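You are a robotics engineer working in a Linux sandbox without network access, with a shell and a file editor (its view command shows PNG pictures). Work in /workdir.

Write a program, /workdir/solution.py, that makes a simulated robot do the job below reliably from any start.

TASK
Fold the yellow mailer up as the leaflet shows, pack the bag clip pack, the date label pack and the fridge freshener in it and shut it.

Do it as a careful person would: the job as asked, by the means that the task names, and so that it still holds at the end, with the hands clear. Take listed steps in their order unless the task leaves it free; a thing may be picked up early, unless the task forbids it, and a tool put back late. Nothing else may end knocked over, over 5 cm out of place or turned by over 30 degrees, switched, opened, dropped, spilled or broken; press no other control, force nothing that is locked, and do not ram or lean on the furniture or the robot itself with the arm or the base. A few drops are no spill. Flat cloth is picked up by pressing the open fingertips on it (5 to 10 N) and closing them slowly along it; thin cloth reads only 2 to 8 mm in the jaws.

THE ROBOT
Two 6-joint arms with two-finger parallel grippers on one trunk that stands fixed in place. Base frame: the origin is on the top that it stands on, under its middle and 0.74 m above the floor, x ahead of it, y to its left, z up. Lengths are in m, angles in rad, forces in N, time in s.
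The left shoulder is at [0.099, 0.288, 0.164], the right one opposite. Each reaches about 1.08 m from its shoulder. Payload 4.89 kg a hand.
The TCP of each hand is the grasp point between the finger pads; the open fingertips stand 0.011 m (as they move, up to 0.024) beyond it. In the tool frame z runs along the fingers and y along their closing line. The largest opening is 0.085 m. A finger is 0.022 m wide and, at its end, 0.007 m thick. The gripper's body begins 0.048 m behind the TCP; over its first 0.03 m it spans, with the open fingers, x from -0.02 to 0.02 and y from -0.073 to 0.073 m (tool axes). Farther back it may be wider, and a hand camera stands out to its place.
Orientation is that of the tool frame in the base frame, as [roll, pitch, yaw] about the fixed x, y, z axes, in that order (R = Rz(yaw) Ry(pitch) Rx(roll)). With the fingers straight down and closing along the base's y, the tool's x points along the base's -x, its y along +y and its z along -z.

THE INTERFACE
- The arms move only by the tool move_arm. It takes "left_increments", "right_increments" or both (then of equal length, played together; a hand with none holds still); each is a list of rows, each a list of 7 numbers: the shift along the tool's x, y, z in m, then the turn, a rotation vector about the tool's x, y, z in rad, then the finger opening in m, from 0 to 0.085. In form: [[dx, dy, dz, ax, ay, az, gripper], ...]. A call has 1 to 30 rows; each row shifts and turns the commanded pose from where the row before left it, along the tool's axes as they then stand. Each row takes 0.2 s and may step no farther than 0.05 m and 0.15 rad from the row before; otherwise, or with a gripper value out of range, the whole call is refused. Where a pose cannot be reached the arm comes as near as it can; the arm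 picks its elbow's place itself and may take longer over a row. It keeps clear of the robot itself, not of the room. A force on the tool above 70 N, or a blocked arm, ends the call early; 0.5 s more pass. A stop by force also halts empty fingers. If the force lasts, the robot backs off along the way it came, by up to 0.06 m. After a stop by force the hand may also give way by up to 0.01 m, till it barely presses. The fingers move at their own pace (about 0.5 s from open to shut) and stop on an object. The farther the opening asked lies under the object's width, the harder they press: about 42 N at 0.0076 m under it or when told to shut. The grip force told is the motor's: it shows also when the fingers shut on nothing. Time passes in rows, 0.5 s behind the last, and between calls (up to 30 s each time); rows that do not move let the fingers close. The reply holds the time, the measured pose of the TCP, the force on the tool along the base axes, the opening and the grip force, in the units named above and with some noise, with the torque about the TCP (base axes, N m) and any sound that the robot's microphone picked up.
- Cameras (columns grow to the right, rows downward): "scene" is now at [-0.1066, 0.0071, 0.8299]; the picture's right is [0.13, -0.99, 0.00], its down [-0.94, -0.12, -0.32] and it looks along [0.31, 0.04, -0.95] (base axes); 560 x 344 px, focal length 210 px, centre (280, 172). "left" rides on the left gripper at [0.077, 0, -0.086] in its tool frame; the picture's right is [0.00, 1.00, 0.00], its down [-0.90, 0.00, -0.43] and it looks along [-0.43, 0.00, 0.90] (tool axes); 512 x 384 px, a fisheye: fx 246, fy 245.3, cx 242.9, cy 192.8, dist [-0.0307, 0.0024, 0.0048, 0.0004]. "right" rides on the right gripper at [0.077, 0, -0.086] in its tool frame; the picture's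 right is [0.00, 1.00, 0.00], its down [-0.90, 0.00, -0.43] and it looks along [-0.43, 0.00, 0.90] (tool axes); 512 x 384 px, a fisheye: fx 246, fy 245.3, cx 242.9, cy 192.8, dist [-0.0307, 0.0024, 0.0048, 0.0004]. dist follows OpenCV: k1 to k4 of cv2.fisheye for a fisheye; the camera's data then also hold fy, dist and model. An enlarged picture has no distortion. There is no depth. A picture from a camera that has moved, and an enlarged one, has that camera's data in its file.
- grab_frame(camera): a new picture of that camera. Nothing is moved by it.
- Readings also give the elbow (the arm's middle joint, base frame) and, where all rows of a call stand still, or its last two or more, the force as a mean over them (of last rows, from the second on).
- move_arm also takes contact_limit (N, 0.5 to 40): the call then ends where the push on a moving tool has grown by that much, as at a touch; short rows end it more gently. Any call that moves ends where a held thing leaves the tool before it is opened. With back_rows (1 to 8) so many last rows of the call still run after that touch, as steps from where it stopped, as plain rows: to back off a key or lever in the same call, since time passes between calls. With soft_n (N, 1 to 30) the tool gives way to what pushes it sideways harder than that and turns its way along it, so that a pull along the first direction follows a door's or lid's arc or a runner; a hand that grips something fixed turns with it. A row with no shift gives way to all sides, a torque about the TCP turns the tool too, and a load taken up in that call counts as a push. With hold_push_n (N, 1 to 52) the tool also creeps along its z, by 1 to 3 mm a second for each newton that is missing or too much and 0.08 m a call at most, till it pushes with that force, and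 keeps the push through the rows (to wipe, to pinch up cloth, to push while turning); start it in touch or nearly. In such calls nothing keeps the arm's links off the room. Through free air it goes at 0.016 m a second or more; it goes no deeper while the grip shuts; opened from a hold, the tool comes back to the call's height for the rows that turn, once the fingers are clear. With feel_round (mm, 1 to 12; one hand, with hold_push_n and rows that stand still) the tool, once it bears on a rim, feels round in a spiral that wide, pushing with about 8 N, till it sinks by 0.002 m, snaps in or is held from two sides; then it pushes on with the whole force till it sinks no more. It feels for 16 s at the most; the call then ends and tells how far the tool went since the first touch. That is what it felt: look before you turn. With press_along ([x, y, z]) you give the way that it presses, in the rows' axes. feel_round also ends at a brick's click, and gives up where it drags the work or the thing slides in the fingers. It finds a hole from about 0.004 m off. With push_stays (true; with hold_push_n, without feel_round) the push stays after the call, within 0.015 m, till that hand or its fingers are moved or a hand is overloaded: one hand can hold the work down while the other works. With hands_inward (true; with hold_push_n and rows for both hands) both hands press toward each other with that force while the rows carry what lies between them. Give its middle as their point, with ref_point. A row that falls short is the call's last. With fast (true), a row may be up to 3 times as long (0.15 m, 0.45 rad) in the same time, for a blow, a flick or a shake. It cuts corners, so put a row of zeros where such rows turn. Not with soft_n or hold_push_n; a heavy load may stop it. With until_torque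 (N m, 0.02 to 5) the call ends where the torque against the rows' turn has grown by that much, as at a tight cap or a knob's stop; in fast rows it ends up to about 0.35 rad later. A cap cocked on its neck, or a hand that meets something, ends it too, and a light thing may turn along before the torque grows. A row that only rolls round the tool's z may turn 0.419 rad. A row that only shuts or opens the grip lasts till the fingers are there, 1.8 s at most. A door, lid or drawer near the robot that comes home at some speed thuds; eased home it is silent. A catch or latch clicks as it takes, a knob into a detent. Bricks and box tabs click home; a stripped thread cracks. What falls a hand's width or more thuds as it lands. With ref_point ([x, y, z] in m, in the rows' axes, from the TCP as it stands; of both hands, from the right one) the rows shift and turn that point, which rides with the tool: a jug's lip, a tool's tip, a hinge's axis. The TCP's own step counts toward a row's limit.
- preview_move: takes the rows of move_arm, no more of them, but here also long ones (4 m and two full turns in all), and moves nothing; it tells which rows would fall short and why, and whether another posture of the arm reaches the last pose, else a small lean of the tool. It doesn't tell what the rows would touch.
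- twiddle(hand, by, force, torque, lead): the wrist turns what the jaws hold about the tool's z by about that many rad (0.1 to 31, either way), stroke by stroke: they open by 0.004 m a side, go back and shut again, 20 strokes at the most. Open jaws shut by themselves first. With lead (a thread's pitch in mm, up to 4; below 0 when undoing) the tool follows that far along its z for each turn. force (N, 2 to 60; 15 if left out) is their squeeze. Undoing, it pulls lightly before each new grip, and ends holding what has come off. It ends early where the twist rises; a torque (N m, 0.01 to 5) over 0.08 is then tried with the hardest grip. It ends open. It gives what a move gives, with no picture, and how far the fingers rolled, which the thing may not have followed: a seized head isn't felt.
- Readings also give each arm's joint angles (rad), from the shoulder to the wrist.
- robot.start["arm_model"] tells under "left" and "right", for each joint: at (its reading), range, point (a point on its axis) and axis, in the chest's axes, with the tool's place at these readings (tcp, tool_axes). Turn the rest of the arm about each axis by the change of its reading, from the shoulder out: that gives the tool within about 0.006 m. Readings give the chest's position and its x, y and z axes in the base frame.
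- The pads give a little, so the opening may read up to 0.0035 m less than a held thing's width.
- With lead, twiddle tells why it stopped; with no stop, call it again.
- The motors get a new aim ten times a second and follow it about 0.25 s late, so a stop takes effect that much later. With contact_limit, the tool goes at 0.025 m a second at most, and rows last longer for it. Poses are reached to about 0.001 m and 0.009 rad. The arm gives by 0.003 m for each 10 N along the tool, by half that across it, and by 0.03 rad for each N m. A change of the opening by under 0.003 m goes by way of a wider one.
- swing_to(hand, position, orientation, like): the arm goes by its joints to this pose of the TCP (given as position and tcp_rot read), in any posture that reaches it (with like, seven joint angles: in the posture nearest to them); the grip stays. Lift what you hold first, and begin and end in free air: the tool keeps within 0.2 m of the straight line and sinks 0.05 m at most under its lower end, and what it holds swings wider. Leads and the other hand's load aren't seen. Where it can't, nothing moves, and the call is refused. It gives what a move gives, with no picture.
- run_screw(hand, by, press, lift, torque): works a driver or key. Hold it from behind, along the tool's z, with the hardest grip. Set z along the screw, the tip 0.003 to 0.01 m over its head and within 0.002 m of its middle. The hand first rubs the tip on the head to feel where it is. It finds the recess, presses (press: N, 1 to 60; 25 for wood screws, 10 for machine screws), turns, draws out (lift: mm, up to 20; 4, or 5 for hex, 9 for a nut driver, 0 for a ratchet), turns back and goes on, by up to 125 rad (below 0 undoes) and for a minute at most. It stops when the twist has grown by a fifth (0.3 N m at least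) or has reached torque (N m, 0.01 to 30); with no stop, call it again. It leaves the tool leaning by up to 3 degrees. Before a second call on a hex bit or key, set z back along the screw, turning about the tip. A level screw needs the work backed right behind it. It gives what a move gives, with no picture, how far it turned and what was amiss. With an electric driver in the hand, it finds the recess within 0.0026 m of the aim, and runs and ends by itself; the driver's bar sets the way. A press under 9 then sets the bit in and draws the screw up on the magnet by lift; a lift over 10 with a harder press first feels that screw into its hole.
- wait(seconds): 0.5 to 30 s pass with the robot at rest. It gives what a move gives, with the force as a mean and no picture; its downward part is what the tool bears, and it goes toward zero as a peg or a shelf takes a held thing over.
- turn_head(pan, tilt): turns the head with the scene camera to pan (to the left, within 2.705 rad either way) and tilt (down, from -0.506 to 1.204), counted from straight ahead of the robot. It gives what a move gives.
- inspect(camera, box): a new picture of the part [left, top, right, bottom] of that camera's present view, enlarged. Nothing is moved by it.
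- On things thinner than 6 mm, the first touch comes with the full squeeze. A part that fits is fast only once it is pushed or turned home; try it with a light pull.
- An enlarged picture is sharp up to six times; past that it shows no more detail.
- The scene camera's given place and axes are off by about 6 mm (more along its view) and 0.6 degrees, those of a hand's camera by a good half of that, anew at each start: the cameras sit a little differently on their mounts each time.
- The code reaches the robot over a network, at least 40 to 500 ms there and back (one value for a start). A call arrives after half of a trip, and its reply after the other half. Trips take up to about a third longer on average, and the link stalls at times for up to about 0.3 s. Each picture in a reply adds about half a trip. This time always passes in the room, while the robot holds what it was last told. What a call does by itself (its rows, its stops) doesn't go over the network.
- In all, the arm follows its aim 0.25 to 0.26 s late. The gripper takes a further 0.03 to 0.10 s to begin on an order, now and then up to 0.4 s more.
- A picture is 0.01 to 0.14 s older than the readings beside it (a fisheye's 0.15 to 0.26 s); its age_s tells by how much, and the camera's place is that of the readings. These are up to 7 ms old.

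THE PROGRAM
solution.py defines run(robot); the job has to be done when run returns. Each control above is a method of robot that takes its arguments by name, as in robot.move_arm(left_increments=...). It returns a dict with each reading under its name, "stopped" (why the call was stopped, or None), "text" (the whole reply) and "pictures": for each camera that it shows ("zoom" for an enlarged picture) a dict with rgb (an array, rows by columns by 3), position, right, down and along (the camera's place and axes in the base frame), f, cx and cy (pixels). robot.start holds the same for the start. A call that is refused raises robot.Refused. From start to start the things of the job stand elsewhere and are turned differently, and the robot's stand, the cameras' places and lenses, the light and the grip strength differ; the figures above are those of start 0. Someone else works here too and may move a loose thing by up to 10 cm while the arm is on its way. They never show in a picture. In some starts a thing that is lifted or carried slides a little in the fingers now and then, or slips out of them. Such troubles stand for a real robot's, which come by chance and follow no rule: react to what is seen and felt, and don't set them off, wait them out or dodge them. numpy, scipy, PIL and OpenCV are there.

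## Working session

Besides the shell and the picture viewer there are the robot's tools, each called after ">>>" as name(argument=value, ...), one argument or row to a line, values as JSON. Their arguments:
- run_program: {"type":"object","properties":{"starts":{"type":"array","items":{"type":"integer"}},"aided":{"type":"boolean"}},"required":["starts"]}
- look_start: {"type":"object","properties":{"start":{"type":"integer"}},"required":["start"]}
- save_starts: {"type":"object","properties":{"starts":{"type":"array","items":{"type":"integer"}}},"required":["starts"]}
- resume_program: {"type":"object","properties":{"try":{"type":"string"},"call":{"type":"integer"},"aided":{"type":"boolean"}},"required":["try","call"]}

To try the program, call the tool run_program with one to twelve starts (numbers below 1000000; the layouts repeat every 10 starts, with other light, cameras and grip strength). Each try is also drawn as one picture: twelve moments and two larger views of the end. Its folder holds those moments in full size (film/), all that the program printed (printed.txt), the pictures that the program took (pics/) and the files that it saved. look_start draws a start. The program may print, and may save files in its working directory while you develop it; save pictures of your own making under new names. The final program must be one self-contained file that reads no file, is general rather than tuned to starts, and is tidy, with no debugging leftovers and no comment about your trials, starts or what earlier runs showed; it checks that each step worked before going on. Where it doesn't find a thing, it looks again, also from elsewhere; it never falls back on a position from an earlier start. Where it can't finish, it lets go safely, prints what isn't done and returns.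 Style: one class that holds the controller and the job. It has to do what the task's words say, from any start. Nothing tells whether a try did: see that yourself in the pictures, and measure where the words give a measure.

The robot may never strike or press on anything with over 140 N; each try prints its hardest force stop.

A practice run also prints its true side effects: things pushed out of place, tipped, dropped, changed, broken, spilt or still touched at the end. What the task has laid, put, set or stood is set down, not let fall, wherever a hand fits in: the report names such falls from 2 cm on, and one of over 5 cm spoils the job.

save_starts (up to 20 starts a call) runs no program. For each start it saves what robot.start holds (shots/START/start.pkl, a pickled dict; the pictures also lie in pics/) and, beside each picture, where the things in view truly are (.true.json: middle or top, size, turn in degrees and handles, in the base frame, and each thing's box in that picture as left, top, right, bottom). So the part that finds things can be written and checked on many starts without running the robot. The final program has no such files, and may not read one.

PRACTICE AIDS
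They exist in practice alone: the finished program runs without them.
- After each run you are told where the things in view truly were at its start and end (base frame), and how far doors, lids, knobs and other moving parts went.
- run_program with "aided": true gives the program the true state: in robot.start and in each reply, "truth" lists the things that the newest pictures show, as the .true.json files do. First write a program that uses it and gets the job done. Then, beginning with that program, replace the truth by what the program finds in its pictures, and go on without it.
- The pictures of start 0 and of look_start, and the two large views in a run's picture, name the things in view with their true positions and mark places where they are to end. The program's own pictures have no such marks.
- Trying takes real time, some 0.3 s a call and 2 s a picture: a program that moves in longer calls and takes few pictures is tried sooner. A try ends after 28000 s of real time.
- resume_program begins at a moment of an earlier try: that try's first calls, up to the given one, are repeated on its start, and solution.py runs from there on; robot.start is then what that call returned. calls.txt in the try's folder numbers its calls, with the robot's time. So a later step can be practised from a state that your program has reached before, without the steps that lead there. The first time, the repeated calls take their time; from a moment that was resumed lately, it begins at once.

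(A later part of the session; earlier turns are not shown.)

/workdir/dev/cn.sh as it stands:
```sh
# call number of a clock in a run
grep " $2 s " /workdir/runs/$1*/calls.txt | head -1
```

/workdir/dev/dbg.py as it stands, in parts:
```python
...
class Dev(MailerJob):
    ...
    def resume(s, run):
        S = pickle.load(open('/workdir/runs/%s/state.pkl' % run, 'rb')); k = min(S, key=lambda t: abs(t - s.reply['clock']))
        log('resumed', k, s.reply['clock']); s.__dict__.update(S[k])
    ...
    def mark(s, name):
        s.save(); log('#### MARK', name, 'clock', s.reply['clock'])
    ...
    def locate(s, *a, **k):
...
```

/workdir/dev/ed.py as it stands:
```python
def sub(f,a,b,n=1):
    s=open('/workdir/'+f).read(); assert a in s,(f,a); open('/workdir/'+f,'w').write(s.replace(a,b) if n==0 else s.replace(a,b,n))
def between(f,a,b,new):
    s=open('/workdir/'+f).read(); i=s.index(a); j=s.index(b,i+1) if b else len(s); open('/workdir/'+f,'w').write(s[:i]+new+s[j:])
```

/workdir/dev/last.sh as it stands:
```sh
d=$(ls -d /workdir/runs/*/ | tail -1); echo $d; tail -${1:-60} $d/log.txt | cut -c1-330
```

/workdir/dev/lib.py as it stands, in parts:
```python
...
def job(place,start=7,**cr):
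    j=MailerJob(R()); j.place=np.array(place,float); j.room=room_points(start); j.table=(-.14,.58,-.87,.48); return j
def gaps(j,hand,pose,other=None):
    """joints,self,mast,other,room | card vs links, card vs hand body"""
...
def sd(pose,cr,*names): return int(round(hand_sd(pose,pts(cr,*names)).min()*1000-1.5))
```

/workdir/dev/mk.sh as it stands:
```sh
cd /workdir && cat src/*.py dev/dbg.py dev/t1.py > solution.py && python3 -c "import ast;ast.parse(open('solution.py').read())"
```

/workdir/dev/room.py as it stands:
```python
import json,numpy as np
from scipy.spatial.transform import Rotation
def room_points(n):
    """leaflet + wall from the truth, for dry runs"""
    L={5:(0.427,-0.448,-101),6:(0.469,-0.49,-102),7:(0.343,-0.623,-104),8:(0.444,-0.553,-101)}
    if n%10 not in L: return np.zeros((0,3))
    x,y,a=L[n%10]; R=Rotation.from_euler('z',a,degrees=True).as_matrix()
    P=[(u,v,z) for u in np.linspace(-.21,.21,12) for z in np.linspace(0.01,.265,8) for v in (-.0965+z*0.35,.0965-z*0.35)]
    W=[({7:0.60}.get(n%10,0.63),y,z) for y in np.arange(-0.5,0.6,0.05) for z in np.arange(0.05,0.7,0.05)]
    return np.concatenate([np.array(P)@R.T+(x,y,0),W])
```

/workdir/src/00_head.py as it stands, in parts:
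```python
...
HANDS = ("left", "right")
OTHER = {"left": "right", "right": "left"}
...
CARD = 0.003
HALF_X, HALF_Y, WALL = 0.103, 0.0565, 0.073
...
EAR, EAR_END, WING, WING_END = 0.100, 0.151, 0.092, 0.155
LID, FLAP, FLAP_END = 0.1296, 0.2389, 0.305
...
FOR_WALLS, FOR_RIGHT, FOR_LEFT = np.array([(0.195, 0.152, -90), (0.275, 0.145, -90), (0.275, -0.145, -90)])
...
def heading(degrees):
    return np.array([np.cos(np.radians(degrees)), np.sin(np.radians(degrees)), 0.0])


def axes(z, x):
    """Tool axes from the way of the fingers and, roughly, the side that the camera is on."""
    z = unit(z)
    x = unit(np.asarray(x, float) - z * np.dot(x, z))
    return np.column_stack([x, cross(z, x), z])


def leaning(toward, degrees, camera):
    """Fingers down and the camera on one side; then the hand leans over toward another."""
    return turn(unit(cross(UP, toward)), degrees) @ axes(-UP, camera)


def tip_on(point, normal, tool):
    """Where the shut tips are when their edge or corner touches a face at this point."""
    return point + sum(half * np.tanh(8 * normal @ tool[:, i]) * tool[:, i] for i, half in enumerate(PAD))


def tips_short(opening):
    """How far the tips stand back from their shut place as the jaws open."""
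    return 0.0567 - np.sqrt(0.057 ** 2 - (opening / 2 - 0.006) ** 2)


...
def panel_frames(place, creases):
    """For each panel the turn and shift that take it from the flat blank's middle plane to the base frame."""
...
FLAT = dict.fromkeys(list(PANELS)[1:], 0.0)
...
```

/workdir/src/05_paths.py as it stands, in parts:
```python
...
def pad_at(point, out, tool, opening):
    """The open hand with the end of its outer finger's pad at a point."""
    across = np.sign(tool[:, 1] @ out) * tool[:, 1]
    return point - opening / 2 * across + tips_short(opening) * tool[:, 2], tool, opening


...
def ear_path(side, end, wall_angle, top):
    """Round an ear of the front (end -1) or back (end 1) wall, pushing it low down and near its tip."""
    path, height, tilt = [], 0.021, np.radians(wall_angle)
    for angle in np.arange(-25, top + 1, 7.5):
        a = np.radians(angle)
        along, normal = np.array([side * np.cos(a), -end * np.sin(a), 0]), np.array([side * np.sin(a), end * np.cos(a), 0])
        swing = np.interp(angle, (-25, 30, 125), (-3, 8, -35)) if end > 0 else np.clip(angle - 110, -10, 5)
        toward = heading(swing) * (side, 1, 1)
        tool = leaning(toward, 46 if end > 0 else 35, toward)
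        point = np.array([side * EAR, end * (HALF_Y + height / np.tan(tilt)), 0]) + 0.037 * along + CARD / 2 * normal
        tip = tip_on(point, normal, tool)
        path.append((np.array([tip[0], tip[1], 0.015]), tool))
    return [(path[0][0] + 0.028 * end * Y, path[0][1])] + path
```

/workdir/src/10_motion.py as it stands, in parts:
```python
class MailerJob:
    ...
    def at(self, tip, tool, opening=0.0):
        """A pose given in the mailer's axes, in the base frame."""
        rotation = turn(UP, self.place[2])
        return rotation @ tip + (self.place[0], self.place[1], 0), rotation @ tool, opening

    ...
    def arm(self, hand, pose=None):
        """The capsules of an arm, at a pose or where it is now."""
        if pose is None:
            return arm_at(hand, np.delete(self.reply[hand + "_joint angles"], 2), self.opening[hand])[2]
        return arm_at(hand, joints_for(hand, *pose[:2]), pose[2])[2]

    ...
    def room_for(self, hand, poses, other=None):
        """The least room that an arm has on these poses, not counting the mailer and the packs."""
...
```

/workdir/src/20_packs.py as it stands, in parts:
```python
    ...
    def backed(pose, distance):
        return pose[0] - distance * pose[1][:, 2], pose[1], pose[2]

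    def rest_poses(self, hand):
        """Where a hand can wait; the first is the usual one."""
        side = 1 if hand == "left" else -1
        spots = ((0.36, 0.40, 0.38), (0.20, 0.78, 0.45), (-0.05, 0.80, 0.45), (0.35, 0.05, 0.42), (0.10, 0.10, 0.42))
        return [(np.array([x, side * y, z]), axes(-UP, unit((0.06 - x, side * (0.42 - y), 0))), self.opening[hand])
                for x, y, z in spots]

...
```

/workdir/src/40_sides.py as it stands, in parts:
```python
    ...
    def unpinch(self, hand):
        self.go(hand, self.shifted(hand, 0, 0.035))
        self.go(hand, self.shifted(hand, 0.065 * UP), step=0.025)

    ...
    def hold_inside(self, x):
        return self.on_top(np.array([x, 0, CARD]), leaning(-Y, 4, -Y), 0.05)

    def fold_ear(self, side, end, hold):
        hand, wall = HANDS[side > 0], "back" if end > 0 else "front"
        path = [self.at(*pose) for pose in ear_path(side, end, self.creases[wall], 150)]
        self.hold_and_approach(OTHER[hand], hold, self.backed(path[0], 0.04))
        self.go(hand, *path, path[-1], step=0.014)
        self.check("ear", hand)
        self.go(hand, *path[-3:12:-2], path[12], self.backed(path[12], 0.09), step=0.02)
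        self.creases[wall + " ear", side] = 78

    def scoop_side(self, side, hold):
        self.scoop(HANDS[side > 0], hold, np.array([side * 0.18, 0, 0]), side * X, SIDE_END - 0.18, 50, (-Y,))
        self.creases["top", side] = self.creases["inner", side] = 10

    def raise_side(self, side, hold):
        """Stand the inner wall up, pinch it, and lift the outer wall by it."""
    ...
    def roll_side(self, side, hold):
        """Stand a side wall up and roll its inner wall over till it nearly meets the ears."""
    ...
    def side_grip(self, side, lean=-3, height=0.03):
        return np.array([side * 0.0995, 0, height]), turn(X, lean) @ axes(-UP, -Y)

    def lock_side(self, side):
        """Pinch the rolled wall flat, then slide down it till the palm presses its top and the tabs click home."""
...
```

```bash
cd /workdir && sh dev/last.sh 200 | grep -v " travel \| bear_down \| lean_on \| press \| scoop \| fold_ear " | cut -c1-170
```

```text
/workdir/runs/059_start5/
resumed 508.6 508.6
511.6 raise_side l [-227    0    3] e [ 0.5 -0.4 -0.4] F [0 1 0] w60.5 H[ 3 -3 15] 
520.0 raise_side l [-187    1   42] e [-0.3  0.6 -1.5] F [-1  0  0] w30.0 H[ 2 -1 12] 
  TRUTH standing M[0. 0. 2.]/-90.0/t0 Rinn=101 Rout=90 Linn=48 Rtop=79 Rbe=90 Rfe=90 Ltop=10 Lout=10 Lbe=62 Lfe=76
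522.0 squeeze l [-187    1   42] e [-0.3  0.   0.1] F [-2  0  0] w3.5/20N H[ 2 -1 11] 
525.9 raise_side l [-120   -2  119] e [-6.5 -1.7  1.4] F [-25   2   2] w24.5/25N H[27 -1  0] 
  TRUTH up M[-2. -2. 27.]/-89.0/t14 Rinn=107 Rout=90 Linn=-16 Rtop=73 Rfe=90 Rbe=90 Ltop=113 Lbe=66 Lfe=76 Lout=26 Lwin=-9
528.1 raise_side l [-164   -1  100] e [ 0.5 -0.6  2. ] F [-3  0  3] w3.2/21N H[4 0 2] 
529.6 raise_side l [-163   -1   99] e [ 1.  -1.1  0.9] F [0 0 0] w60.5 H[ 1 -2  6] 
530.9 raise_side l [-187   -1  147] e [-0.2 -0.  -0.6] F [ 0 -1 -1] w60.5 H[0 0 4] 
  TRUTH locate M[-1. -1.  2.]/-90.0/t0 Rinn=118 Rout=90 Rtop=62 Rbe=90 Rfe=90 Linn=-4 back=82 front=82 Lwin=-9 Ltop=55
#### MARK left raised clock 530.9
540.8 roll_side l [-109    2  100] e [-0.7  0.7  0.2] F [1 0 0] w65.3  
544.5 roll_side l [-83   3  54] e [-1.3  1.3  3.1] F [-2  2  5] w55.5/3N H[ 3 -1  0] 
  TRUTH rolled M[ 1. -1.  2.]/-89.0/t0 Rinn=118 Rout=90 Linn=11 Rtop=62 Rbe=90 Rfe=90 Ltop=103 Lfe=137 Lout=54 Lbe=137 Lwin=-9
546.7 lock_side l [-93   3  42] e [-0.1  2.9  6.2] F [0 2 8] w48.4/5N H[ 1 -2  3] 
552.7 lock_side l [-93   3  41] e [0.1 3.  5.1] F [-1  3  8] w47.8/5N H[ 2 -3  6] 
553.8 lock_side l [-97   2  42] e [2.1 2.1 5.7] F [4 2 7] w47.6/5N H[-2 -2  2] 
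  TRUTH shut M[-0. -1.  2.]/-89.0/t0 Rinn=118 Rout=90 Linn=18 Rtop=62 Rbe=90 Rfe=90 Lfe=105 Lbe=112 Lout=45 Ltop=98 Lwin=-9
561.5 lock_side l [-98   2  44] e [1.6 2.  8.3] F [-1  1  4] w45.6/4N  
   (going on)
564.8 lock_side l [-99   3  25] e [0.4 2.6 8.9] F [-3  8 23] w72.0/5N  
564.8 lock_side l [-99   3  25] e [0.4 2.6 8.9] F [-3  8 23] w72.0/5N  
570.7 lock_side l [-99   1  25] e [0.6 1.3 8.7] F [-5  7 21] w72.0/5N H[ 2 -3  0] 
572.0 lock_side l [-99   1  24] e [ 0.4  1.2 11.8] F [-5  4 30] w72.0/5N H[ 2 -1  0] 
573.3 lock_side l [-99   1  24] e [ 0.6  1.3 14.8] F [-9  3 40] w72.0/5N H[ 3 -2  0] 
574.6 lock_side l [-99   1  23] e [ 0.5  1.2 17.9] F [-9  2 44] w72.0/5N H[ 2 -2  1] 
  TRUTH pressed M[ 1. -3.  2.]/-88.0/t0 Rinn=118 Rout=90 Rtop=62 Linn=7 Lbe=84 Lfe=83 Rbe=90 Rfe=90 Lout=34 Ltop=111
  note clicks 0
576.4 lock_side l [-99   1  23] e [ 0.8  1.2 11.8] F [-6  4 30] w72.0/5N H[ 4 -1  1] 
578.8 lock_side l [-100   -2   31] e [-0.5 -1.9  0.8] F [-2 -2  5] w45.7/2N H[2 1 0] 
584.8 squeeze l [-100   -2   31] e [-0.3 -1.7  0.9] F [-4 -2  4] w45.2/3N H[ 2  2 -1] 
FAIL Failed('the fingers missed the wall') [('main', 1310), ('lock_side', 1148), ('squeeze', 1026)]
```

```bash
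cd /workdir/dev && cat > f12.py <<'E'
from lib import *
def ear_path2(side, end, wall_angle, top, lean, sw, cam=0, r=.037):
    path, height, tilt = [], 0.021, np.radians(wall_angle)
    for angle in np.arange(-25, top + 1, 7.5):
        a = np.radians(angle)
        along, normal = np.array([side * np.cos(a), -end * np.sin(a), 0]), np.array([side * np.sin(a), end * np.cos(a), 0])
        s=np.interp(angle,*sw)
        toward = heading(s) * (side, 1, 1)
        tool = leaning(toward, lean, heading(s+cam) * (side, 1, 1))
        point = np.array([side * EAR, end * (HALF_Y + height / np.tan(tilt)), 0]) + r * along + CARD / 2 * normal
        tip = tip_on(point, normal, tool)
        path.append((np.array([tip[0], tip[1], 0.015]), tool))
    return path
A=np.arange(-25,171,7.5)
print(A[12::2])
for back,front in ((83,83),(71,81)):
 for be in (80,88):
  cr={'back':back,'front':front,'lid':-14,('back ear',1):be}
  for lean,sw,cam in ((35,((100,115),(-10,5)),0),(35,((100,115),(-10,-10)),0),(45,((100,115),(-10,-10)),0),(35,((100,115),(-10,5)),-90),(25,((100,135),(-10,10)),-90),(35,((100,135),(-10,10)),-90),(20,((100,135),(-10,20)),-90)):
    P=ear_path2(1,-1,front,170,lean,sw,cam)
    print(back,be,lean,sw,cam,'back ear',[sd(p,cr,('back ear',1)) for p in P[12::2]],'front',[sd(p,cr,'front') for p in P[12::2]],'own',[sd(p,{**cr,('front ear',1):a},('front ear',1)) for p,a in zip(P[12::2],A[12::2])])
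E
python3 f12.py
```

```text
[ 65.  80.  95. 110. 125. 140. 155. 170.]
83 80 35 ((100, 115), (-10, 5)) 0 back ear [34, 21, 9, -1, -4, -2, 3, 10] front [22, 24, 21, 19, 13, 2, -7, -14] own [2, 0, 1, 1, 2, 1, -6, -14]
83 80 35 ((100, 115), (-10, -10)) 0 back ear [34, 21, 9, 5, 7, 12, 19, 25] front [22, 24, 21, 12, 1, -7, -14, -15] own [2, 0, 1, 2, 1, -8, -15, -14]
83 80 45 ((100, 115), (-10, -10)) 0 back ear [34, 22, 10, 9, 9, 13, 20, 25] front [22, 25, 27, 17, 8, -2, -11, -14] own [3, 1, 2, 2, 2, -3, -11, -13]
83 80 35 ((100, 115), (-10, 5)) -90 back ear [33, 19, 8, 5, 5, 10, 17, 25] front [16, 23, 31, 30, 27, 21, 13, 4] own [1, 0, 1, 1, 1, 2, 2, 0]
83 80 25 ((100, 135), (-10, 10)) -90 back ear [33, 18, 5, 6, 5, 7, 13, 21] front [13, 21, 31, 29, 27, 20, 12, 4] own [-4, -2, -2, -2, -1, -1, -2, -2]
83 80 35 ((100, 135), (-10, 10)) -90 back ear [33, 19, 8, 6, 5, 6, 12, 20] front [16, 23, 31, 29, 27, 22, 14, 5] own [1, 0, 1, 1, 1, 1, 2, 1]
83 80 20 ((100, 135), (-10, 20)) -90 back ear [33, 18, 5, 5, 1, -1, 5, 13] front [10, 21, 30, 29, 26, 20, 11, 3] own [-8, -8, -6, -4, -5, -4, -4, -4]
83 88 35 ((100, 115), (-10, 5)) 0 back ear [35, 23, 12, 4, -1, 1, 6, 13] front [22, 24, 21, 19, 13, 2, -7, -14] own [2, 0, 1, 1, 2, 1, -6, -14]
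83 88 35 ((100, 115), (-10, -10)) 0 back ear [35, 23, 12, 9, 7, 12, 20, 25] front [22, 24, 21, 12, 1, -7, -14, -15] own [2, 0, 1, 2, 1, -8, -15, -14]
83 88 45 ((100, 115), (-10, -10)) 0 back ear [35, 23, 14, 10, 12, 14, 21, 27] front [22, 25, 27, 17, 8, -2, -11, -14] own [3, 1, 2, 2, 2, -3, -11, -13]
83 88 35 ((100, 115), (-10, 5)) -90 back ear [35, 19, 7, 4, 5, 11, 17, 26] front [16, 23, 31, 30, 27, 21, 13, 4] own [1, 0, 1, 1, 1, 2, 2, 0]
83 88 25 ((100, 135), (-10, 10)) -90 back ear [35, 19, 7, 5, 6, 8, 14, 22] front [13, 21, 31, 29, 27, 20, 12, 4] own [-4, -2, -2, -2, -1, -1, -2, -2]
83 88 35 ((100, 135), (-10, 10)) -90 back ear [35, 19, 7, 6, 6, 7, 13, 21] front [16, 23, 31, 29, 27, 22, 14, 5] own [1, 0, 1, 1, 1, 1, 2, 1]
83 88 20 ((100, 135), (-10, 20)) -90 back ear [35, 19, 4, 4, 2, 0, 6, 14] front [10, 21, 30, 29, 26, 20, 11, 3] own [-8, -8, -6, -4, -5, -4, -4, -4]
71 80 35 ((100, 115), (-10, 5)) 0 back ear [36, 25, 14, 10, 5, 7, 12, 19] front [22, 24, 22, 21, 15, 4, -5, -13] own [2, 0, 1, 1, 1, 1, -5, -13]
71 80 35 ((100, 115), (-10, -10)) 0 back ear [36, 25, 14, 15, 18, 23, 30, 35] front [22, 24, 22, 13, 3, -7, -15, -16] own [2, 0, 1, 1, 0, -6, -14, -15]
71 80 45 ((100, 115), (-10, -10)) 0 back ear [36, 25, 16, 15, 18, 24, 31, 36] front [22, 26, 27, 18, 9, -2, -11, -15] own [2, 0, 1, 2, 2, -2, -10, -14]
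71 80 35 ((100, 115), (-10, 5)) -90 back ear [36, 21, 11, 11, 12, 17, 23, 31] front [16, 24, 32, 31, 28, 22, 14, 5] own [1, 0, 1, 1, 2, 2, 1, 0]
71 80 25 ((100, 135), (-10, 10)) -90 back ear [36, 21, 11, 12, 13, 14, 19, 28] front [14, 23, 32, 30, 28, 22, 14, 5] own [-5, -3, -2, -2, -1, 0, 0, -1]
71 80 35 ((100, 135), (-10, 10)) -90 back ear [36, 21, 11, 12, 13, 12, 18, 25] front [16, 24, 32, 31, 28, 23, 15, 6] own [1, 0, 1, 1, 2, 1, 2, 1]
71 80 20 ((100, 135), (-10, 20)) -90 back ear [36, 22, 11, 12, 10, 6, 14, 22] front [11, 22, 31, 31, 27, 21, 13, 4] own [-9, -8, -6, -5, -3, -3, -3, -3]
71 88 35 ((100, 115), (-10, 5)) 0 back ear [38, 25, 16, 12, 8, 10, 15, 22] front [22, 24, 22, 21, 15, 4, -5, -13] own [2, 0, 1, 1, 1, 1, -5, -13]
71 88 35 ((100, 115), (-10, -10)) 0 back ear [38, 25, 16, 15, 19, 24, 30, 36] front [22, 24, 22, 13, 3, -7, -15, -16] own [2, 0, 1, 1, 0, -6, -14, -15]
71 88 45 ((100, 115), (-10, -10)) 0 back ear [38, 25, 16, 15, 18, 24, 31, 38] front [22, 26, 27, 18, 9, -2, -11, -15] own [2, 0, 1, 2, 2, -2, -10, -14]
71 88 35 ((100, 115), (-10, 5)) -90 back ear [38, 22, 9, 10, 12, 18, 25, 32] front [16, 24, 32, 31, 28, 22, 14, 5] own [1, 0, 1, 1, 2, 2, 1, 0]
71 88 25 ((100, 135), (-10, 10)) -90 back ear [38, 22, 10, 11, 13, 15, 21, 29] front [14, 23, 32, 30, 28, 22, 14, 5] own [-5, -3, -2, -2, -1, 0, 0, -1]
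71 88 35 ((100, 135), (-10, 10)) -90 back ear [38, 22, 9, 11, 13, 14, 20, 27] front [16, 24, 32, 31, 28, 23, 15, 6] own [1, 0, 1, 1, 2, 1, 2, 1]
71 88 20 ((100, 135), (-10, 20)) -90 back ear [38, 22, 10, 11, 10, 8, 13, 22] front [11, 22, 31, 31, 27, 21, 13, 4] own [-9, -8, -6, -5, -3, -3, -3, -3]
```

```bash
cd /workdir && python3 - <<'E'
import sys; sys.path.insert(0,'dev')
from ed import *
sub('src/05_paths.py','''else np.clip(angle - 110, -10, 5)
        toward = heading(swing) * (side, 1, 1)
        tool = leaning(toward, 46 if end > 0 else 35, toward)''','''else np.clip(angle - 110, -10, 5)
        toward = heading(swing) * (side, 1, 1)
        tool = leaning(toward, 46, toward) if end > 0 else leaning(toward, 35, heading(swing - 90) * (side, 1, 1))''')
sub('src/40_sides.py','self.creases[wall], 150)]','self.creases[wall], 156)]')
sub('src/05_paths.py','np.arange(-25, top + 1, 7.5)','np.linspace(-25, top, 25)')
E
cd dev; cat > f13.py <<'E'
from lib import *
for st in (5,7):
 for side,place in ((1,FOR_RIGHT),(-1,FOR_LEFT)):
  j=job(place,st); j.creases.update(back=84,front=84,lid=8 if side>0 else -14)
  o=j.hold_inside(-.055) if side>0 else j.at(*j.side_grip(1),.01)
  P=[j.at(*p) for p in ear_path(side,-1,84,156)]
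  print(st,side,np.min([gaps(j,HANDS[side>0],p,o) for p in [j.backed(P[0],.04),j.backed(P[12],.09)]+P[::3]],0))
for back,lid in ((70,15),(83,-14)):
  cr={'back':back,'front':82,'lid':lid}
  P=ear_path(1,1,back,156); A=np.r_[-25,np.linspace(-25,156,25)]
  print([sd(p,cr,('wing',1),'lid') for p in P[::2]],[sd(p,cr,'back') for p in P[::2]],[sd(p,cr,'front',('front ear',1)) for p in P[::2]],[sd(p,{**cr,('back ear',1):a},('back ear',1)) for p,a in zip(P[::2],A[::2])])
  P=ear_path(1,-1,82,156)
  print([sd(p,cr,('outer',1),('inner',1)) for p in P[::2]],[sd(p,{**cr,('front ear',1):a},('front ear',1)) for p,a in zip(P[::2],A[::2])])
E
python3 f13.py; cd ..; cat > dev/t1.py <<'E'


def main(j):
    j.resume('058_start5')
    j.locate()
    j.fold_ear(-1, 1, None)
    j.fold_ear(-1, -1, None)
    j.scoop_side(-1, None)
    j.locate()
    j.mark("left scooped")
    j.raise_side(-1, None)
    j.locate()
    j.mark("left raised")
    j.roll_side(-1, None)
    j.lock_side(-1)
    j.mark("left locked")
    j.unpinch("right"); j.unpinch("left")
    j.locate(); j.mark("free")
E
sh dev/mk.sh; sh dev/cn.sh 058 454.4
```

```text
5 1 [ 13   4  -5  47 104  43  19]
5 -1 [ 13   4  -5  95 192  70  19]
7 1 [ 13   4  -5  47 129  43  19]
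7 -1 [ 13   4  -5  95 279  70  19]
[15, 17, 28, 37, 28, 27, 23, 23, 23, 24, 28, 32, 24] [42, 22, 27, 34, 30, 27, 25, 23, 21, 21, 21, 24, 18] [143, 115, 112, 109, 101, 86, 69, 47, 26, 7, -9, -15, -9] [-6, -9, -9, -6, -2, 0, 2, 2, 1, 0, 0, 0, 2]
[46, 16, 10, 8, 8, 8, 8, 8, 8, 8, 10, 16, 21] [15, -14, -5, -3, -1, 0, 1, -1, 0, 2, 1, 2, 2]
[15, 18, 28, 37, 28, 27, 24, 24, 24, 27, 32, 34, 24] [47, 22, 27, 34, 30, 28, 26, 24, 22, 22, 23, 25, 19] [138, 110, 107, 103, 96, 81, 64, 43, 22, 4, -13, -18, -14] [-4, -9, -10, -5, -1, 1, 2, 2, 2, 1, 0, 1, 1]
[46, 16, 10, 8, 8, 8, 8, 8, 8, 8, 10, 16, 21] [15, -14, -5, -3, -1, 0, 1, -1, 0, 2, 1, 2, 2]
215 454.4 s move_arm
```

```bash
cd /workdir/dev; cat > f13.py <<'E'
from lib import *
side,place=1,FOR_RIGHT
j=job(place,5); j.creases.update(back=84,front=84,lid=8 if side>0 else -14)
o=j.hold_inside(-.055)
P=[j.at(*p) for p in ear_path(side,-1,84,156)]
for p in [j.backed(P[0],.04),j.backed(P[12],.09)]+P[::3]: print(gaps(j,HANDS[side>0],p,o))
E
python3 f13.py
```

```text
[ 13   4  24 153 202 161  85]
[ 22  18  99 146 192 168 107]
[ 23  24  -5 132 184 123  51]
[ 23  25  27 120 167 117  36]
[ 23  24  41 120 162 118  37]
[ 29  34  50 111 153 113  32]
[ 36  48  56  99 145 107  26]
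[ 46  65  69  84 132  87  26]
[ 57  82  81  70 119  66  28]
[ 71  91  91  55 104  43  30]
[ 73  91  80  47 108  47  19]
```

```bash
cd /workdir && python3 - <<'E'
import sys; sys.path.insert(0,'dev')
from ed import *
sub('src/05_paths.py','heading(swing - 90) * (side, 1, 1))','heading(swing - np.interp(angle, (-10, 80), (0, 90))) * (side, 1, 1))')
E
cd dev; python3 f13.py; cd ..; sh dev/mk.sh
```

```text
[ 15   7  29 150 200 159  72]
[ 22  17 112 149 187 169 111]
[ 24  27  22 140 182 121  33]
[ 24  26  59 132 165 116  36]
[ 23  24  71 133 162 118  37]
[ 30  36  92 121 152 112  30]
[ 35  46  73 106 144 107  29]
[ 46  65  69  84 132  87  26]
[ 57  82  81  70 119  66  28]
[ 71  91  91  55 104  43  30]
[ 73  91  80  47 108  47  19]
```

>>> resume_program(
  try="058_start5",
  call=215,
  aided=true,
)

```text
start 5: the program ran to its end; ended at 580 s after 69 calls; force stops 0; side effects: none; picture: runs/060_start5/film.png
truly, at the start (base frame, m): yellow mailer middle [0.193, -0.019, 0.002], turned -72.0 degrees; bag clip pack middle [0.088, 0.272, 0.009], turned -177.0 degrees; yellow mailer inside top [0.197, -0.018, 0.003], turned -72.0 degrees; date label pack middle [0.251, 0.233, 0.008], turned -133.0 degrees; fridge freshener middle [0.109, -0.266, 0.009], turned -61.0 degrees; yellow mailer right lid wing middle [0.405, -0.077, 0.002], turned to 0.0 degrees (shut 90.0, open 0.0); yellow mailer tuck flap middle [0.453, 0.063, 0.002], turned to -0.0 degrees (shut 90.0, open 0.0); yellow mailer lid middle [0.369, 0.037, 0.002], turned to -0.0 degrees (shut 90.0, open 0.0); yellow mailer right back ear middle [0.318, -0.111, 0.002], turned to 0.0 degrees (shut 90.0, open 0.0); yellow mailer back wall middle [0.282, 0.009, 0.002], turned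 to -0.0 degrees (shut 90.0, open 0.0); yellow mailer left lid wing middle [0.333, 0.15, 0.002], turned to 0.0 degrees (shut 90.0, open 0.0); yellow mailer right wall top middle [0.248, -0.19, 0.002], turned to 0.0 degrees (shut 90.0, open 0.0); yellow mailer right outer wall middle [0.236, -0.152, 0.002], turned to -0.0 degrees (shut 90.0, open 0.0); yellow mailer right inner wall middle [0.26, -0.228, 0.002], turned to 0.0 degrees (shut 90.0, open 0.0); mailer leaflet middle [0.427, -0.448, 0.133], turned -101.0 degrees; yellow mailer left back ear middle [0.243, 0.128, 0.002], turned to 0.0 degrees (shut 90.0, open 0.0)
truly, at the end (base frame, m): yellow mailer middle [0.275, -0.145, 0.002], turned -90.0 degrees; bag clip pack middle [-0.035, 0.237, 0.009], turned -176.0 degrees; yellow mailer inside top [0.279, -0.145, 0.003], turned -90.0 degrees; date label pack middle [-0.015, -0.114, 0.008], turned -135.0 degrees; fridge freshener middle [0.109, -0.266, 0.009], turned -61.0 degrees; yellow mailer right wall top middle [0.275, -0.245, 0.075], turned to 78.1 degrees (shut 90.0, open 0.0); yellow mailer left wall top middle [0.275, -0.044, 0.075], turned to 78.9 degrees (shut 90.0, open 0.0); yellow mailer right inner wall middle [0.275, -0.241, 0.04], turned to 101.2 degrees (shut 90.0, open 0.0); yellow mailer left inner wall middle [0.275, -0.048, 0.04], turned to 100.4 degrees (shut 90.0, open 0.0); yellow mailer right outer wall middle [0.275, -0.248, 0.038], turned to 89.7 degrees (shut 90.0, open 0.0); yellow mailer left outer wall middle [0.275, -0.041, 0.038], turned to 89.7 degrees (shut 90.0, open 0.0); yellow mailer right front ear middle [0.24, -0.245, 0.039], turned to 89.5 degrees (shut 90.0, open 0.0); yellow mailer left back ear middle [0.311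, -0.044, 0.039], turned to 89.5 degrees (shut 90.0, open 0.0); yellow mailer right back ear middle [0.311, -0.245, 0.039], turned to 89.5 degrees (shut 90.0, open 0.0); yellow mailer left front ear middle [0.24, -0.044, 0.039], turned to 89.5 degrees (shut 90.0, open 0.0); yellow mailer right lid wing middle [0.36, -0.264, 0.125], turned to -0.3 degrees (shut 90.0, open 0.0)
truly, parts that move: yellow mailer right lid wing turns from 90 (shut) to 0 (open) degrees: 0 at the start, -0.3 to 0.2 on the way, -0.3 at the end; yellow mailer tuck flap turns from 90 (shut) to 0 (open) degrees: -0 at the start, -0 to 0.9 on the way, 0.9 at the end; yellow mailer lid turns from 90 (shut) to 0 (open) degrees: -0 at the start, -34.6 to 2.5 on the way, -14.5 at the end; yellow mailer right back ear turns from 90 (shut) to 0 (open) degrees: 0 at the start, 0 to 90.1 on the way, 89.5 at the end; yellow mailer back wall turns from 90 (shut) to 0 (open) degrees: -0 at the start, -0 to 89.4 on the way, 83 at the end; yellow mailer left lid wing turns from 90 (shut) to 0 (open) degrees: 0 at the start, -21 to 0 on the way, -9.2 at the end; yellow mailer right wall top turns from 90 (shut) to 0 (open) degrees: 0 at the start, 0 to 80.1 on the way, 78.1 at the end; yellow mailer right outer wall turns from 90 (shut) to 0 (open) degrees: -0 at the start, -0 to 90.5 on the way, 89.7 at the end
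```

```bash
cd /workdir && sh dev/last.sh 200 | grep -v " travel \| bear_down \| lean_on \| press \| scoop " | cut -c1-170
```

```text
/workdir/runs/060_start5/
resumed 454.4 454.4
  TRUTH locate M[0. 0. 2.]/-90.0/t0 Rinn=101 Rout=90 Rtop=80 Rbe=90 Rfe=90 back=83 front=83 lid=-15
469.3 fold_ear l [-69  32  13] e [ 0.2 -0.3 -2.2] F [ 0 -1  1] w0.1 H[ 2 -1 15] 
  TRUTH ear M[-0. -1.  2.]/-89.0/t0 Rinn=101 Rout=90 Rtop=80 Lbe=154 Rbe=90 Rfe=90 back=83 Lfe=-19 front=83
   (going on)
475.7 fold_ear l [-193   29   79] e [ 1.1 -0.8  1. ] F [0 1 0] w0.1 H[ 1 -3 15] 
475.7 fold_ear l [-193   29   79] e [ 1.1 -0.8  1. ] F [0 1 0] w0.1 H[ 1 -3 15] 
485.6 fold_ear l [-73 -31  16] e [-0.9  0.1  0.9] F [0 1 0] w0.1 H[ 0  1 10] 
  TRUTH ear M[0. 0. 2.]/-90.0/t0 Rinn=101 Rout=90 Rtop=80 Lfe=154 Rbe=90 Rfe=90 Lbe=85 front=83
489.9 fold_ear l [-180  -45   90] e [-0.6  1.6  1.2] F [1 1 0] w0.1 H[ 1 -1 14] 
  TRUTH scooped M[ 2. -0.  2.]/-90.0/t0 Rinn=101 Rout=90 Rtop=79 Rbe=90 Rfe=90 Linn=38 Ltop=13 Lfe=82 Lbe=85
  TRUTH locate M[ 1. -0.  2.]/-90.0/t0 Rinn=101 Rout=90 Rtop=79 Rbe=90 Rfe=90 Linn=14 back=83 front=83
#### MARK left scooped clock 514.1
518.9 raise_side l [-225    0    3] e [ 1.9 -0.5 -0.5] F [0 0 0] w60.0 H[1 1 8] 
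527.3 raise_side l [-186    0   44] e [1.  0.1 0.4] F [-2  0  0] w30.2 H[3 0 8] 
  TRUTH standing M[-1.  0.  2.]/-90.0/t0 Rinn=101 Rout=90 Linn=48 Rtop=79 Rbe=90 Rfe=90 Ltop=10 Lout=10 Lfe=82 Lbe=85
529.4 squeeze l [-187    0   44] e [-1.2 -0.1  0.3] F [-3  0  1] w3.2/20N H[ 3 -1 12] 
533.2 raise_side l [-115   -1  116] e [-1.5 -0.7 -0.9] F [ 0  3 -2] w3.2/20N H[ 0 -2 11] 
  TRUTH up M[-3. -1.  6.]/-89.0/t3 Rinn=101 Rout=90 Linn=21 Rtop=79 Rbe=90 Rfe=90 Ltop=2 Lwin=-9 Lout=76 Lbe=87 Lfe=87
535.5 raise_side l [-164   -1   97] e [ 0.4 -1.3 -1.1] F [ 2  1 -3] w3.2/20N H[-1 -1  9] 
537.1 raise_side l [-164   -1   96] e [ 0.2 -1.4 -1.5] F [0 0 0] w60.4 H[-2 -3 14] 
538.4 raise_side l [-189   -1  146] e [-1.5  0.1  0.2] F [0 0 0] w60.4 H[-1  2  7] 
  TRUTH locate M[-2.  0.  2.]/-90.0/t0 Rinn=101 Rout=90 Rtop=79 Rbe=90 Rfe=90 Linn=27 back=83 front=83 Lwin=-9 Ltop=3
#### MARK left raised clock 538.4
548.0 roll_side l [-108    1   99] e [ 0.4 -0.7 -0.5] F [0 0 2] w65.3 H[-1  0  6] 
551.7 roll_side l [-81   1  52] e [ 0.4 -0.6  1.1] F [0 1 1] w50.3 H[1 0 7] 
  TRUTH rolled M[ 1. -0.  2.]/-90.0/t0 Rinn=101 Rout=90 Linn=109 Ltop=12 Rtop=79 Rbe=90 Rfe=90 Lout=89 Lfe=89 Lbe=89 front=83
553.9 lock_side l [-93   1  36] e [-0.2  1.1 -0.3] F [4 1 1] w37.5/2N H[-1  0  7] 
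555.4 lock_side l [-97   1  34] e [-4.2  1.3 -1.6] F [-9  0  4] w10.5/24N H[ 5 -1  7] 
556.5 lock_side l [-100    0   34] e [-0.1  0.3 -2. ] F [4 0 1] w9.3/25N H[0 0 7] 
  TRUTH shut M[ 1. -0.  2.]/-90.0/t0 Rinn=101 Rout=90 Linn=121 Ltop=58 Lout=90 Rtop=79 Lfe=90 Rbe=90 Rfe=90 Lbe=90
558.4 lock_side l [-100    1   34] e [-0.4  0.6 -1.8] F [ 2 -1  1] w14.3 H[-2  1  3] 
560.1 lock_side l [-98   0  14] e [ 1.5 -0.2 -1.8] F [3 0 2] w14.3 H[-1  0  6] 
561.2 lock_side l [-99   0  14] e [ 0.8 -0.  -2.3] F [ 2 -1  5] w11.2/4N H[-1  1  5] 
562.5 lock_side l [-99   0  13] e [0.5 0.1 0.8] F [ 4 -2  7] w10.1/2N H[-1 -1  7] 
563.8 lock_side l [-99   0  13] e [ 0.3 -0.2  3.9] F [ 1 -2 15] w10.1/2N H[-2  0  6] 
   (going on)
566.4 lock_side l [-99   0  11] e [0.5 0.3 5.2] F [-1  1 13] w10.3/3N H[2 0 2] 
566.4 lock_side l [-99   0  11] e [0.5 0.3 5.2] F [-1  1 13] w10.3/3N H[2 0 2] 
  TRUTH pressed M[ 1. -0.  2.]/-90.0/t0 Lout=90 Linn=99 Rinn=101 Rout=90 Rtop=79 Lfe=90 Rbe=90 Rfe=90 Ltop=80 Lbe=90 front=83
  note clicks 2
568.8 lock_side l [-99   0  12] e [0.4 0.3 0. ] F [2 1 2] w16.6  
571.1 lock_side l [-100   -1   29] e [-0.2 -1.  -0.8] F [0 0 0] w16.6  
572.4 squeeze l [-100   -1   29] e [-0.1  0.1 -0.1] F [ 0  0 -1] w9.6/25N  
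#### MARK left locked clock 572.4
573.7 unpinch r [101  -1  28] e [-0.2 -0.1 -0.1] F [ 0  0 -1] w35.3  
575.3 unpinch r [102  -3  94] e [ 1.6 -1.7  0.6] F [0 0 1] w35.3  
576.5 unpinch l [-100   -1   29] e [ 0.1 -0.1 -0.1] F [ 1  0 -1] w35.6  
578.0 unpinch l [-99  -2  94] e [ 0.3 -0.7  0.1] F [0 0 0] w35.6  
  TRUTH locate M[ 1. -1.  2.]/-90.0/t0 Rtop=78 Ltop=79 Rinn=101 Linn=100 Rout=90 Lout=90 Rfe=90 Rbe=90 Lbe=90 Lfe=90
#### MARK free clock 578.0
```

View /workdir/runs/060_start5/film.png

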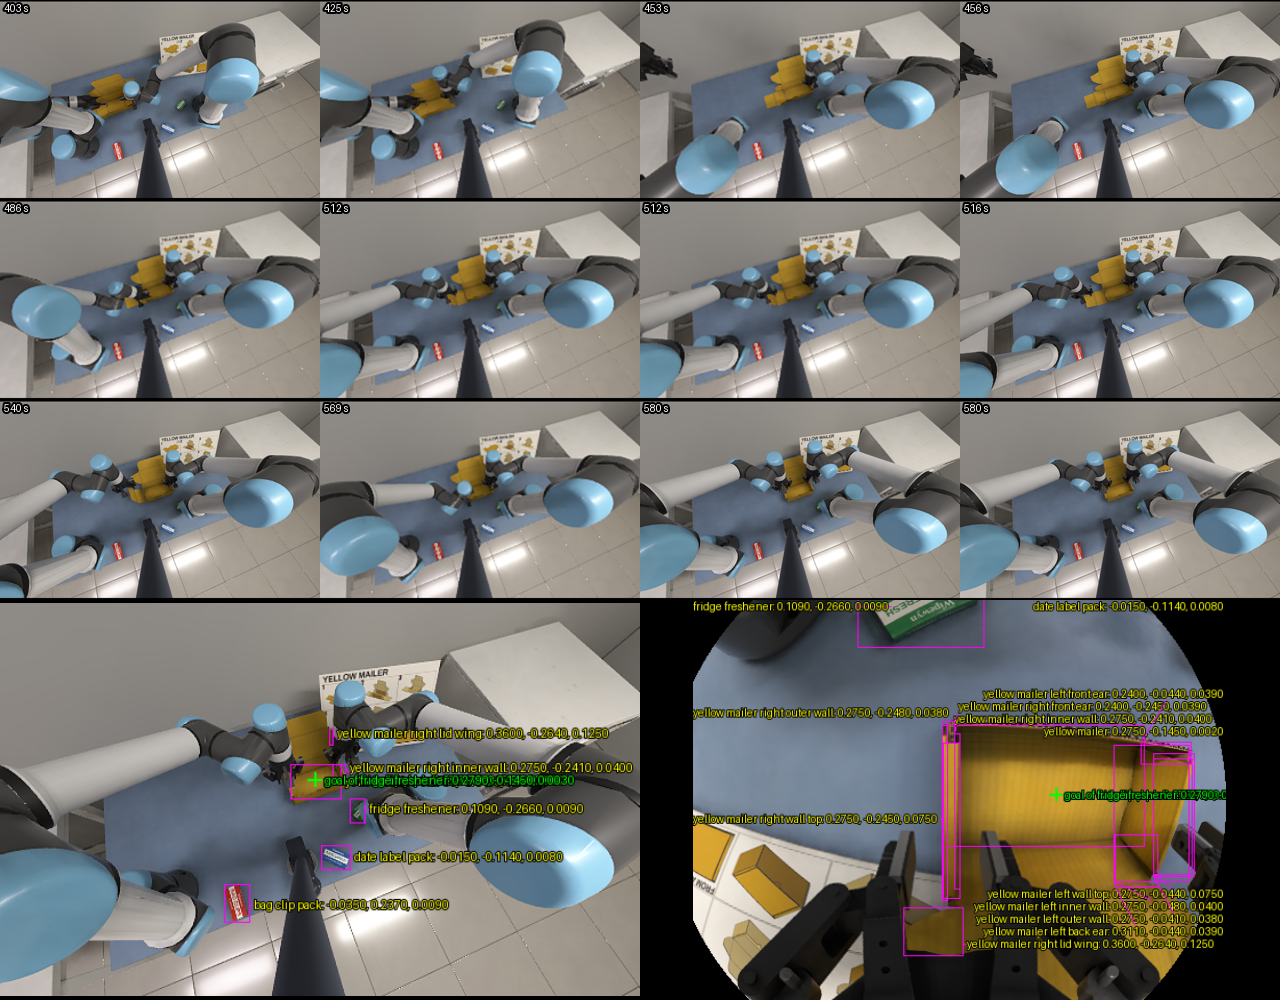

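```bash
cd /workdir && sh dev/cn.sh 060 578.0; sh dev/cn.sh 060 572.4; ls runs/060_start5/film | tr '\n' ' '
```

```text
281 578.0 s move_arm
277 572.4 s move_arm
00_403s.png 01_425s.png 02_453s.png 03_456s.png 04_486s.png 05_512s.png 06_512s.png 07_516s.png 08_540s.png 09_569s.png 10_580s.png 11_580s.png 
```

```bash
cd /workdir && cat >> src/05_paths.py <<'E'


def outer_face(creases, panel, x, y):
    """A point of the flat blank on the outer face of a panel, that face's normal, and where the blank's y now points."""
    rotation, shift = panel_frames((0, 0, 0), creases)[panel]
    return rotation @ (x, y, -CARD / 2) + shift, -rotation[:, 2], rotation[:, 1]


def wing_path(side, creases, top):
    """Round a wing of the standing lid with the shut fingers, till it lies nearly on the lid."""
    path = []
    for angle in np.linspace(-25, top, 26):
        gives = np.interp(angle, (0, 45, 90, 170), (0, 8, 0, -10))
        point, normal, along = outer_face({**creases, ("wing", side): angle, "lid": creases["lid"] + gives},
                                          ("wing", side), side * (WING + 0.046), LID + 0.062)
        tool = axes(-along - 0.55 * normal, -Y)
        path.append((tip_on(point, normal, tool), tool))
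    return path


def flap_path(creases, camera):
    """The tuck flap between the fingers, turned forward about its crease while the lid leans back."""
    path = []
    for angle in np.linspace(0, 105, 16):
        point, normal, along = outer_face({**creases, "flap": angle, "lid": creases["lid"] - 0.15 * angle}, "flap", 0, FLAP + 0.03)
        path.append((point - CARD / 2 * normal, axes(-along, camera)))
    return path


def closing_path(creases, camera):
    """The front finger of the open hand brings the lid down by its flap and tucks that in; the rear one presses it home."""
    path, opening, start = [], 0.044, 180 - creases["back"] - creases["lid"]
    for rise in (*np.linspace(start, 50, 12, endpoint=False), *range(50, -1, -2)):
        shape = {**creases, "lid": 180 - creases["back"] - rise, "flap": np.interp(rise, (32, 50, 75), (108, 92, creases["flap"] + 8))}
        tool = leaning(Y, np.interp(rise, (0, 14, 24, 32, 50, 110), (14, 4, -22, -22, -8, 40)), camera)
        by_flap = pad_at(outer_face(shape, "flap", 0, FLAP + 0.028)[0], -Y, tool, opening)
        by_lid = pad_at(outer_face(shape, "lid", 0, FLAP - 0.028)[0], Y, tool, opening)
        share = np.interp(rise, (24, 32), (1, 0))
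        path.append((share * by_lid[0] + (1 - share) * by_flap[0], tool, opening))
    return path
E
cat > dev/f14.py <<'E'
from lib import *
C={**FLAT,'back':83,'front':83,'lid':-14}
for s in (1,-1): C.update({('outer',s):90,('top',s):80,('inner',s):100,('front ear',s):90,('back ear',s):90})
P=wing_path(1,C,172); A=np.linspace(-25,172,26)
def sh(a): return {**C,('wing',1):a,'lid':-14+np.interp(a,(0,45,90,170),(0,8,0,-10))}
print('wing',[sd(p,sh(a),('wing',1)) for p,a in zip(P[::2],A[::2])]); print('lid',[sd(p,sh(a),'lid','flap') for p,a in zip(P[::2],A[::2])])
C.update({('wing',1):85,('wing',-1):85})
P=flap_path(C,X); print('flap',[sd(p,{**C,'flap':a,'lid':-14-.15*a},'lid',('wing',1),('wing',-1),'front') for p,a in zip(P,np.linspace(0,105,16))])
C.update(flap=55,lid=-16)
P=closing_path(C,X); R=(*np.linspace(113,50,12,endpoint=False),*range(50,-1,-2))
for p,r in list(zip(P,R))[::2]:
    c={**C,'lid':97-r,'flap':np.interp(r,(0,14,24,32,50,75),(80,90,104,108,92,63))}
    print(round(r),(p[0]*1000).round(),'lid',sd(p,c,'lid'),'flap',sd(p,c,'flap'),'front',sd(p,c,'front'),'tip',(outer_face(c,'flap',0,FLAP_END)[0]*1000).round())
E
cd dev; python3 f14.py
```

```text
wing [2, 2, 2, 2, 1, 1, 0, -1, -1, 1, 2, 2, 2]
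lid [8, 25, 18, 21, 22, 19, 14, 35, 41, 38, 31, 22, 12]
flap [29, 29, 29, 29, 29, 28, 29, 28, 29, 29, 29, 28, 29, 28, 27, 26]
113 [  0. 107. 181.] lid 16 flap -1 front 196 tip [  0.  67. 226.]
102 [  0.  86. 186.] lid 15 flap 0 front 181 tip [  0.  39. 224.]
92 [  0.  64. 187.] lid 15 flap 0 front 163 tip [  0.  12. 217.]
82 [  0.  44. 184.] lid 14 flap 0 front 144 tip [  0. -13. 205.]
71 [  0.  23. 175.] lid 12 flap 0 front 122 tip [  0. -36. 183.]
60 [  0.   7. 159.] lid 10 flap 1 front 96 tip [  0. -51. 149.]
50 [  0.  -5. 141.] lid 8 flap 2 front 71 tip [  0. -55. 115.]
46 [  0.  -8. 135.] lid 8 flap 2 front 62 tip [  0. -55. 103.]
42 [  0. -10. 128.] lid 7 flap 2 front 54 tip [  0. -53.  92.]
38 [  0. -12. 121.] lid 7 flap 2 front 46 tip [  0. -50.  82.]
34 [  0. -14. 115.] lid 7 flap 2 front 38 tip [  0. -47.  73.]
30 [  0. -18. 107.] lid 5 flap 3 front 30 tip [  0. -46.  65.]
26 [  0. -24. 101.] lid 1 flap 6 front 20 tip [  0. -47.  57.]
22 [  0. -30.  98.] lid 0 flap 10 front 17 tip [  0. -50.  50.]
18 [  0. -33.  96.] lid 0 flap 12 front 19 tip [  0. -54.  44.]
14 [  0. -35.  95.] lid 0 flap 14 front 23 tip [  0. -58.  37.]
10 [  0. -36.  90.] lid 0 flap 14 front 20 tip [  0. -58.  29.]
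6 [  0. -37.  86.] lid 0 flap 15 front 17 tip [  0. -58.  21.]
2 [  0. -38.  81.] lid 0 flap 17 front 14 tip [  0. -57.  13.]
```

```bash
cd /workdir && cat > dev/f15.py <<'E'
from lib import *
import itertools
C={**FLAT,'back':83,'front':83,'lid':-14}
for s in (1,-1): C.update({('outer',s):90,('top',s):80,('inner',s):100,('front ear',s):90,('back ear',s):90})
j=job((0,0,0)); j.room=np.concatenate([room_points(n) for n in (5,6,7,8)]); j.creases=C
def rim(side,lean=28):
    tool=leaning(side*X,lean,side*X); return j.at(np.array([side*.1045,-.012,.076])+tips_short(.05)*tool[:,2],tool,.05)
def room(hand,path,other): 
    P=[j.at(*p) for p in path]; return j.room_for(hand,P,j.arm(OTHER[hand],other))
W={s:wing_path(s,C,172)[::5] for s in (1,-1)}
C2={**C,'flap':55}
FP={c:flap_path(C,c*X)[::5] for c in (1,-1)}; CP={c:closing_path(C2,c*X)[::6]+closing_path(C2,c*X)[-1:] for c in (1,-1)}
res=[]
for x,y,a in itertools.product((.225,.25,.275),np.arange(-.12,.21,.04),(-120,-105,-90,-75,-60)):
    j.place=np.array([x,y,a],float)
    try:
        rl=j.room_for('left',[rim(-1)],j.arm('right',j.rest_poses('right')[0])); rr=j.room_for('right',[rim(1)],j.arm('left',j.rest_poses('left')[0]))
        w1=room('right',W[1],rim(-1)); w2=room('left',W[-1],rim(1))
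        fl={h:max((min(room(h,FP[c],rim(s)),room(h,CP[c],rim(s))),c) for c in (1,-1)) for h,s in (('left',1),('right',-1))}
    except Exception as e: continue
    h=max(fl,key=lambda h:fl[h][0])
    v=np.array([rl,rr,w1,w2,fl[h][0]])
    res.append((v.min(),x,round(y,2),a,(v*1000).round(),h,fl[h][1]))
for r in sorted(res,key=lambda r:-r[0])[:16]: print(r[1:])
E
cd dev; time python3 f15.py
```

```text
(0.225, np.float64(0.08), -105, array([17., 33., 45.,  9., 11.]), 'left', 1)
(0.225, np.float64(-0.04), -75, array([ 6., 31., 13., 44., 11.]), 'right', -1)
(0.225, np.float64(0.04), -105, array([31.,  6., 23., 13., 11.]), 'left', 1)
(0.225, np.float64(0.0), -90, array([ 5.,  5., 17., 17., 11.]), 'right', -1)
(0.225, np.float64(0.08), -120, array([54., 21., 50.,  4., 30.]), 'left', -1)
(0.225, np.float64(-0.08), -60, array([21., 54.,  4., 50., 30.]), 'right', 1)
(0.225, np.float64(-0.04), -60, array([14., 59.,  2., 40., 38.]), 'right', 1)
(0.225, np.float64(0.04), -120, array([59., 14., 29.,  2., 38.]), 'left', -1)
(0.225, np.float64(-0.08), -75, array([33., 17., -0., 45., 11.]), 'right', -1)
(0.225, np.float64(0.12), -120, array([49., 25., 56.,  7., -1.]), 'left', 1)
(0.25, np.float64(0.0), -90, array([17., 17., -5., -5., 11.]), 'left', 1)
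(0.25, np.float64(-0.04), -75, array([14., 40., -7., 19., 11.]), 'right', -1)
(0.25, np.float64(0.04), -105, array([40., 14., 16., -7., 11.]), 'left', 1)
(0.225, np.float64(0.04), -90, array([-8., 25., 17., 15., 11.]), 'left', 1)
(0.225, np.float64(-0.04), -90, array([25., -8., -6., 17., 11.]), 'right', -1)
(0.225, np.float64(-0.12), -60, array([25., 46., -9., 63., -1.]), 'right', 1)
real	0m5.288s
user	0m5.436s
sys	0m0.044s
```

```bash
cd /workdir/dev && sed -n '1,11p' f15.py > f16.py && cat >> f16.py <<'E'
j.place=np.array([.25,0.0,-90.])
print('rim',gaps(j,'left',rim(-1)),gaps(j,'left',rim(-1,18)))
for p in W[1]: print('W',gaps(j,'right',j.at(*p),rim(-1)))
for c in (1,-1):
  for p in FP[c]: print('F',c,gaps(j,'left',j.at(*p),rim(1)))
  for p in CP[c]: print('C',c,gaps(j,'left',j.at(*p),rim(1)))
E
python3 f16.py
```

```text
rim [ 22  17 158 300 287 110  31] [ 42  52 151 298 287 114  33]
W [228  72 183 206  -5  90   7]
W [188  82 177 233  29  94  21]
W [131  90 176 217  31  94  19]
W [ 99  93 176 194  95 100  48]
W [100  86 183 166 137  85  31]
W [140  72 198 132 142  58   5]Traceback (most recent call last):
  File "/workdir/dev/f16.py", line 16, in <module>
    for p in FP[c]: print('F',c,gaps(j,'left',j.at(*p),rim(1)))
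             ^^
NameError: name 'FP' is not defined. Did you mean: 'UP'?
```

```bash
cd /workdir/dev && sed -i 's/^j.place=np.array(\[.25,0.0,-90.\])/C2={**C,"flap":55}; FP={c:flap_path(C,c*X)[::5] for c in (1,-1)}; CP={c:closing_path(C2,c*X)[::6] for c in (1,-1)}\n&/' f16.py && python3 f16.py | tail -22
```

```text
F 1 [178  78 197 137  94 120  38]
F 1 [139  63 214 102 188 125  44]
F 1 [117  40 125  57 221 141  55]
F 1 [ 43  13  41  19 229  85  75]
C 1 [179  84 192 125  23  98  17]
C 1 [155  77 205  86 182  98   3]
C 1 [102  62 130  40 250 148  68]
C 1 [ 86  55  93  36 264 171  86]
C 1 [ 74  50  63  35 267 169  86]
C 1 [111  71 100  20 240 119  57]
C 1 [126  76 104  12 223  88  39]
F -1 [205  78 197 137  94 120  38]
F -1 [181  63 214 131 188 125  44]
F -1 [127  13 125 103 239 141  55]
F -1 [ 43 -29  41  74 237  85  75]
C -1 [179  84 192 125  23  98  17]
C -1 [199  77 205 103 182  98   3]
C -1 [138  62 130  88 263 148  68]
C -1 [120  50  93  82 265 171  86]
C -1 [109  42  63  79 267 169  86]
C -1 [133  71 100  73 258 119  57]
C -1 [138  76 104  70 248  88  39]
```

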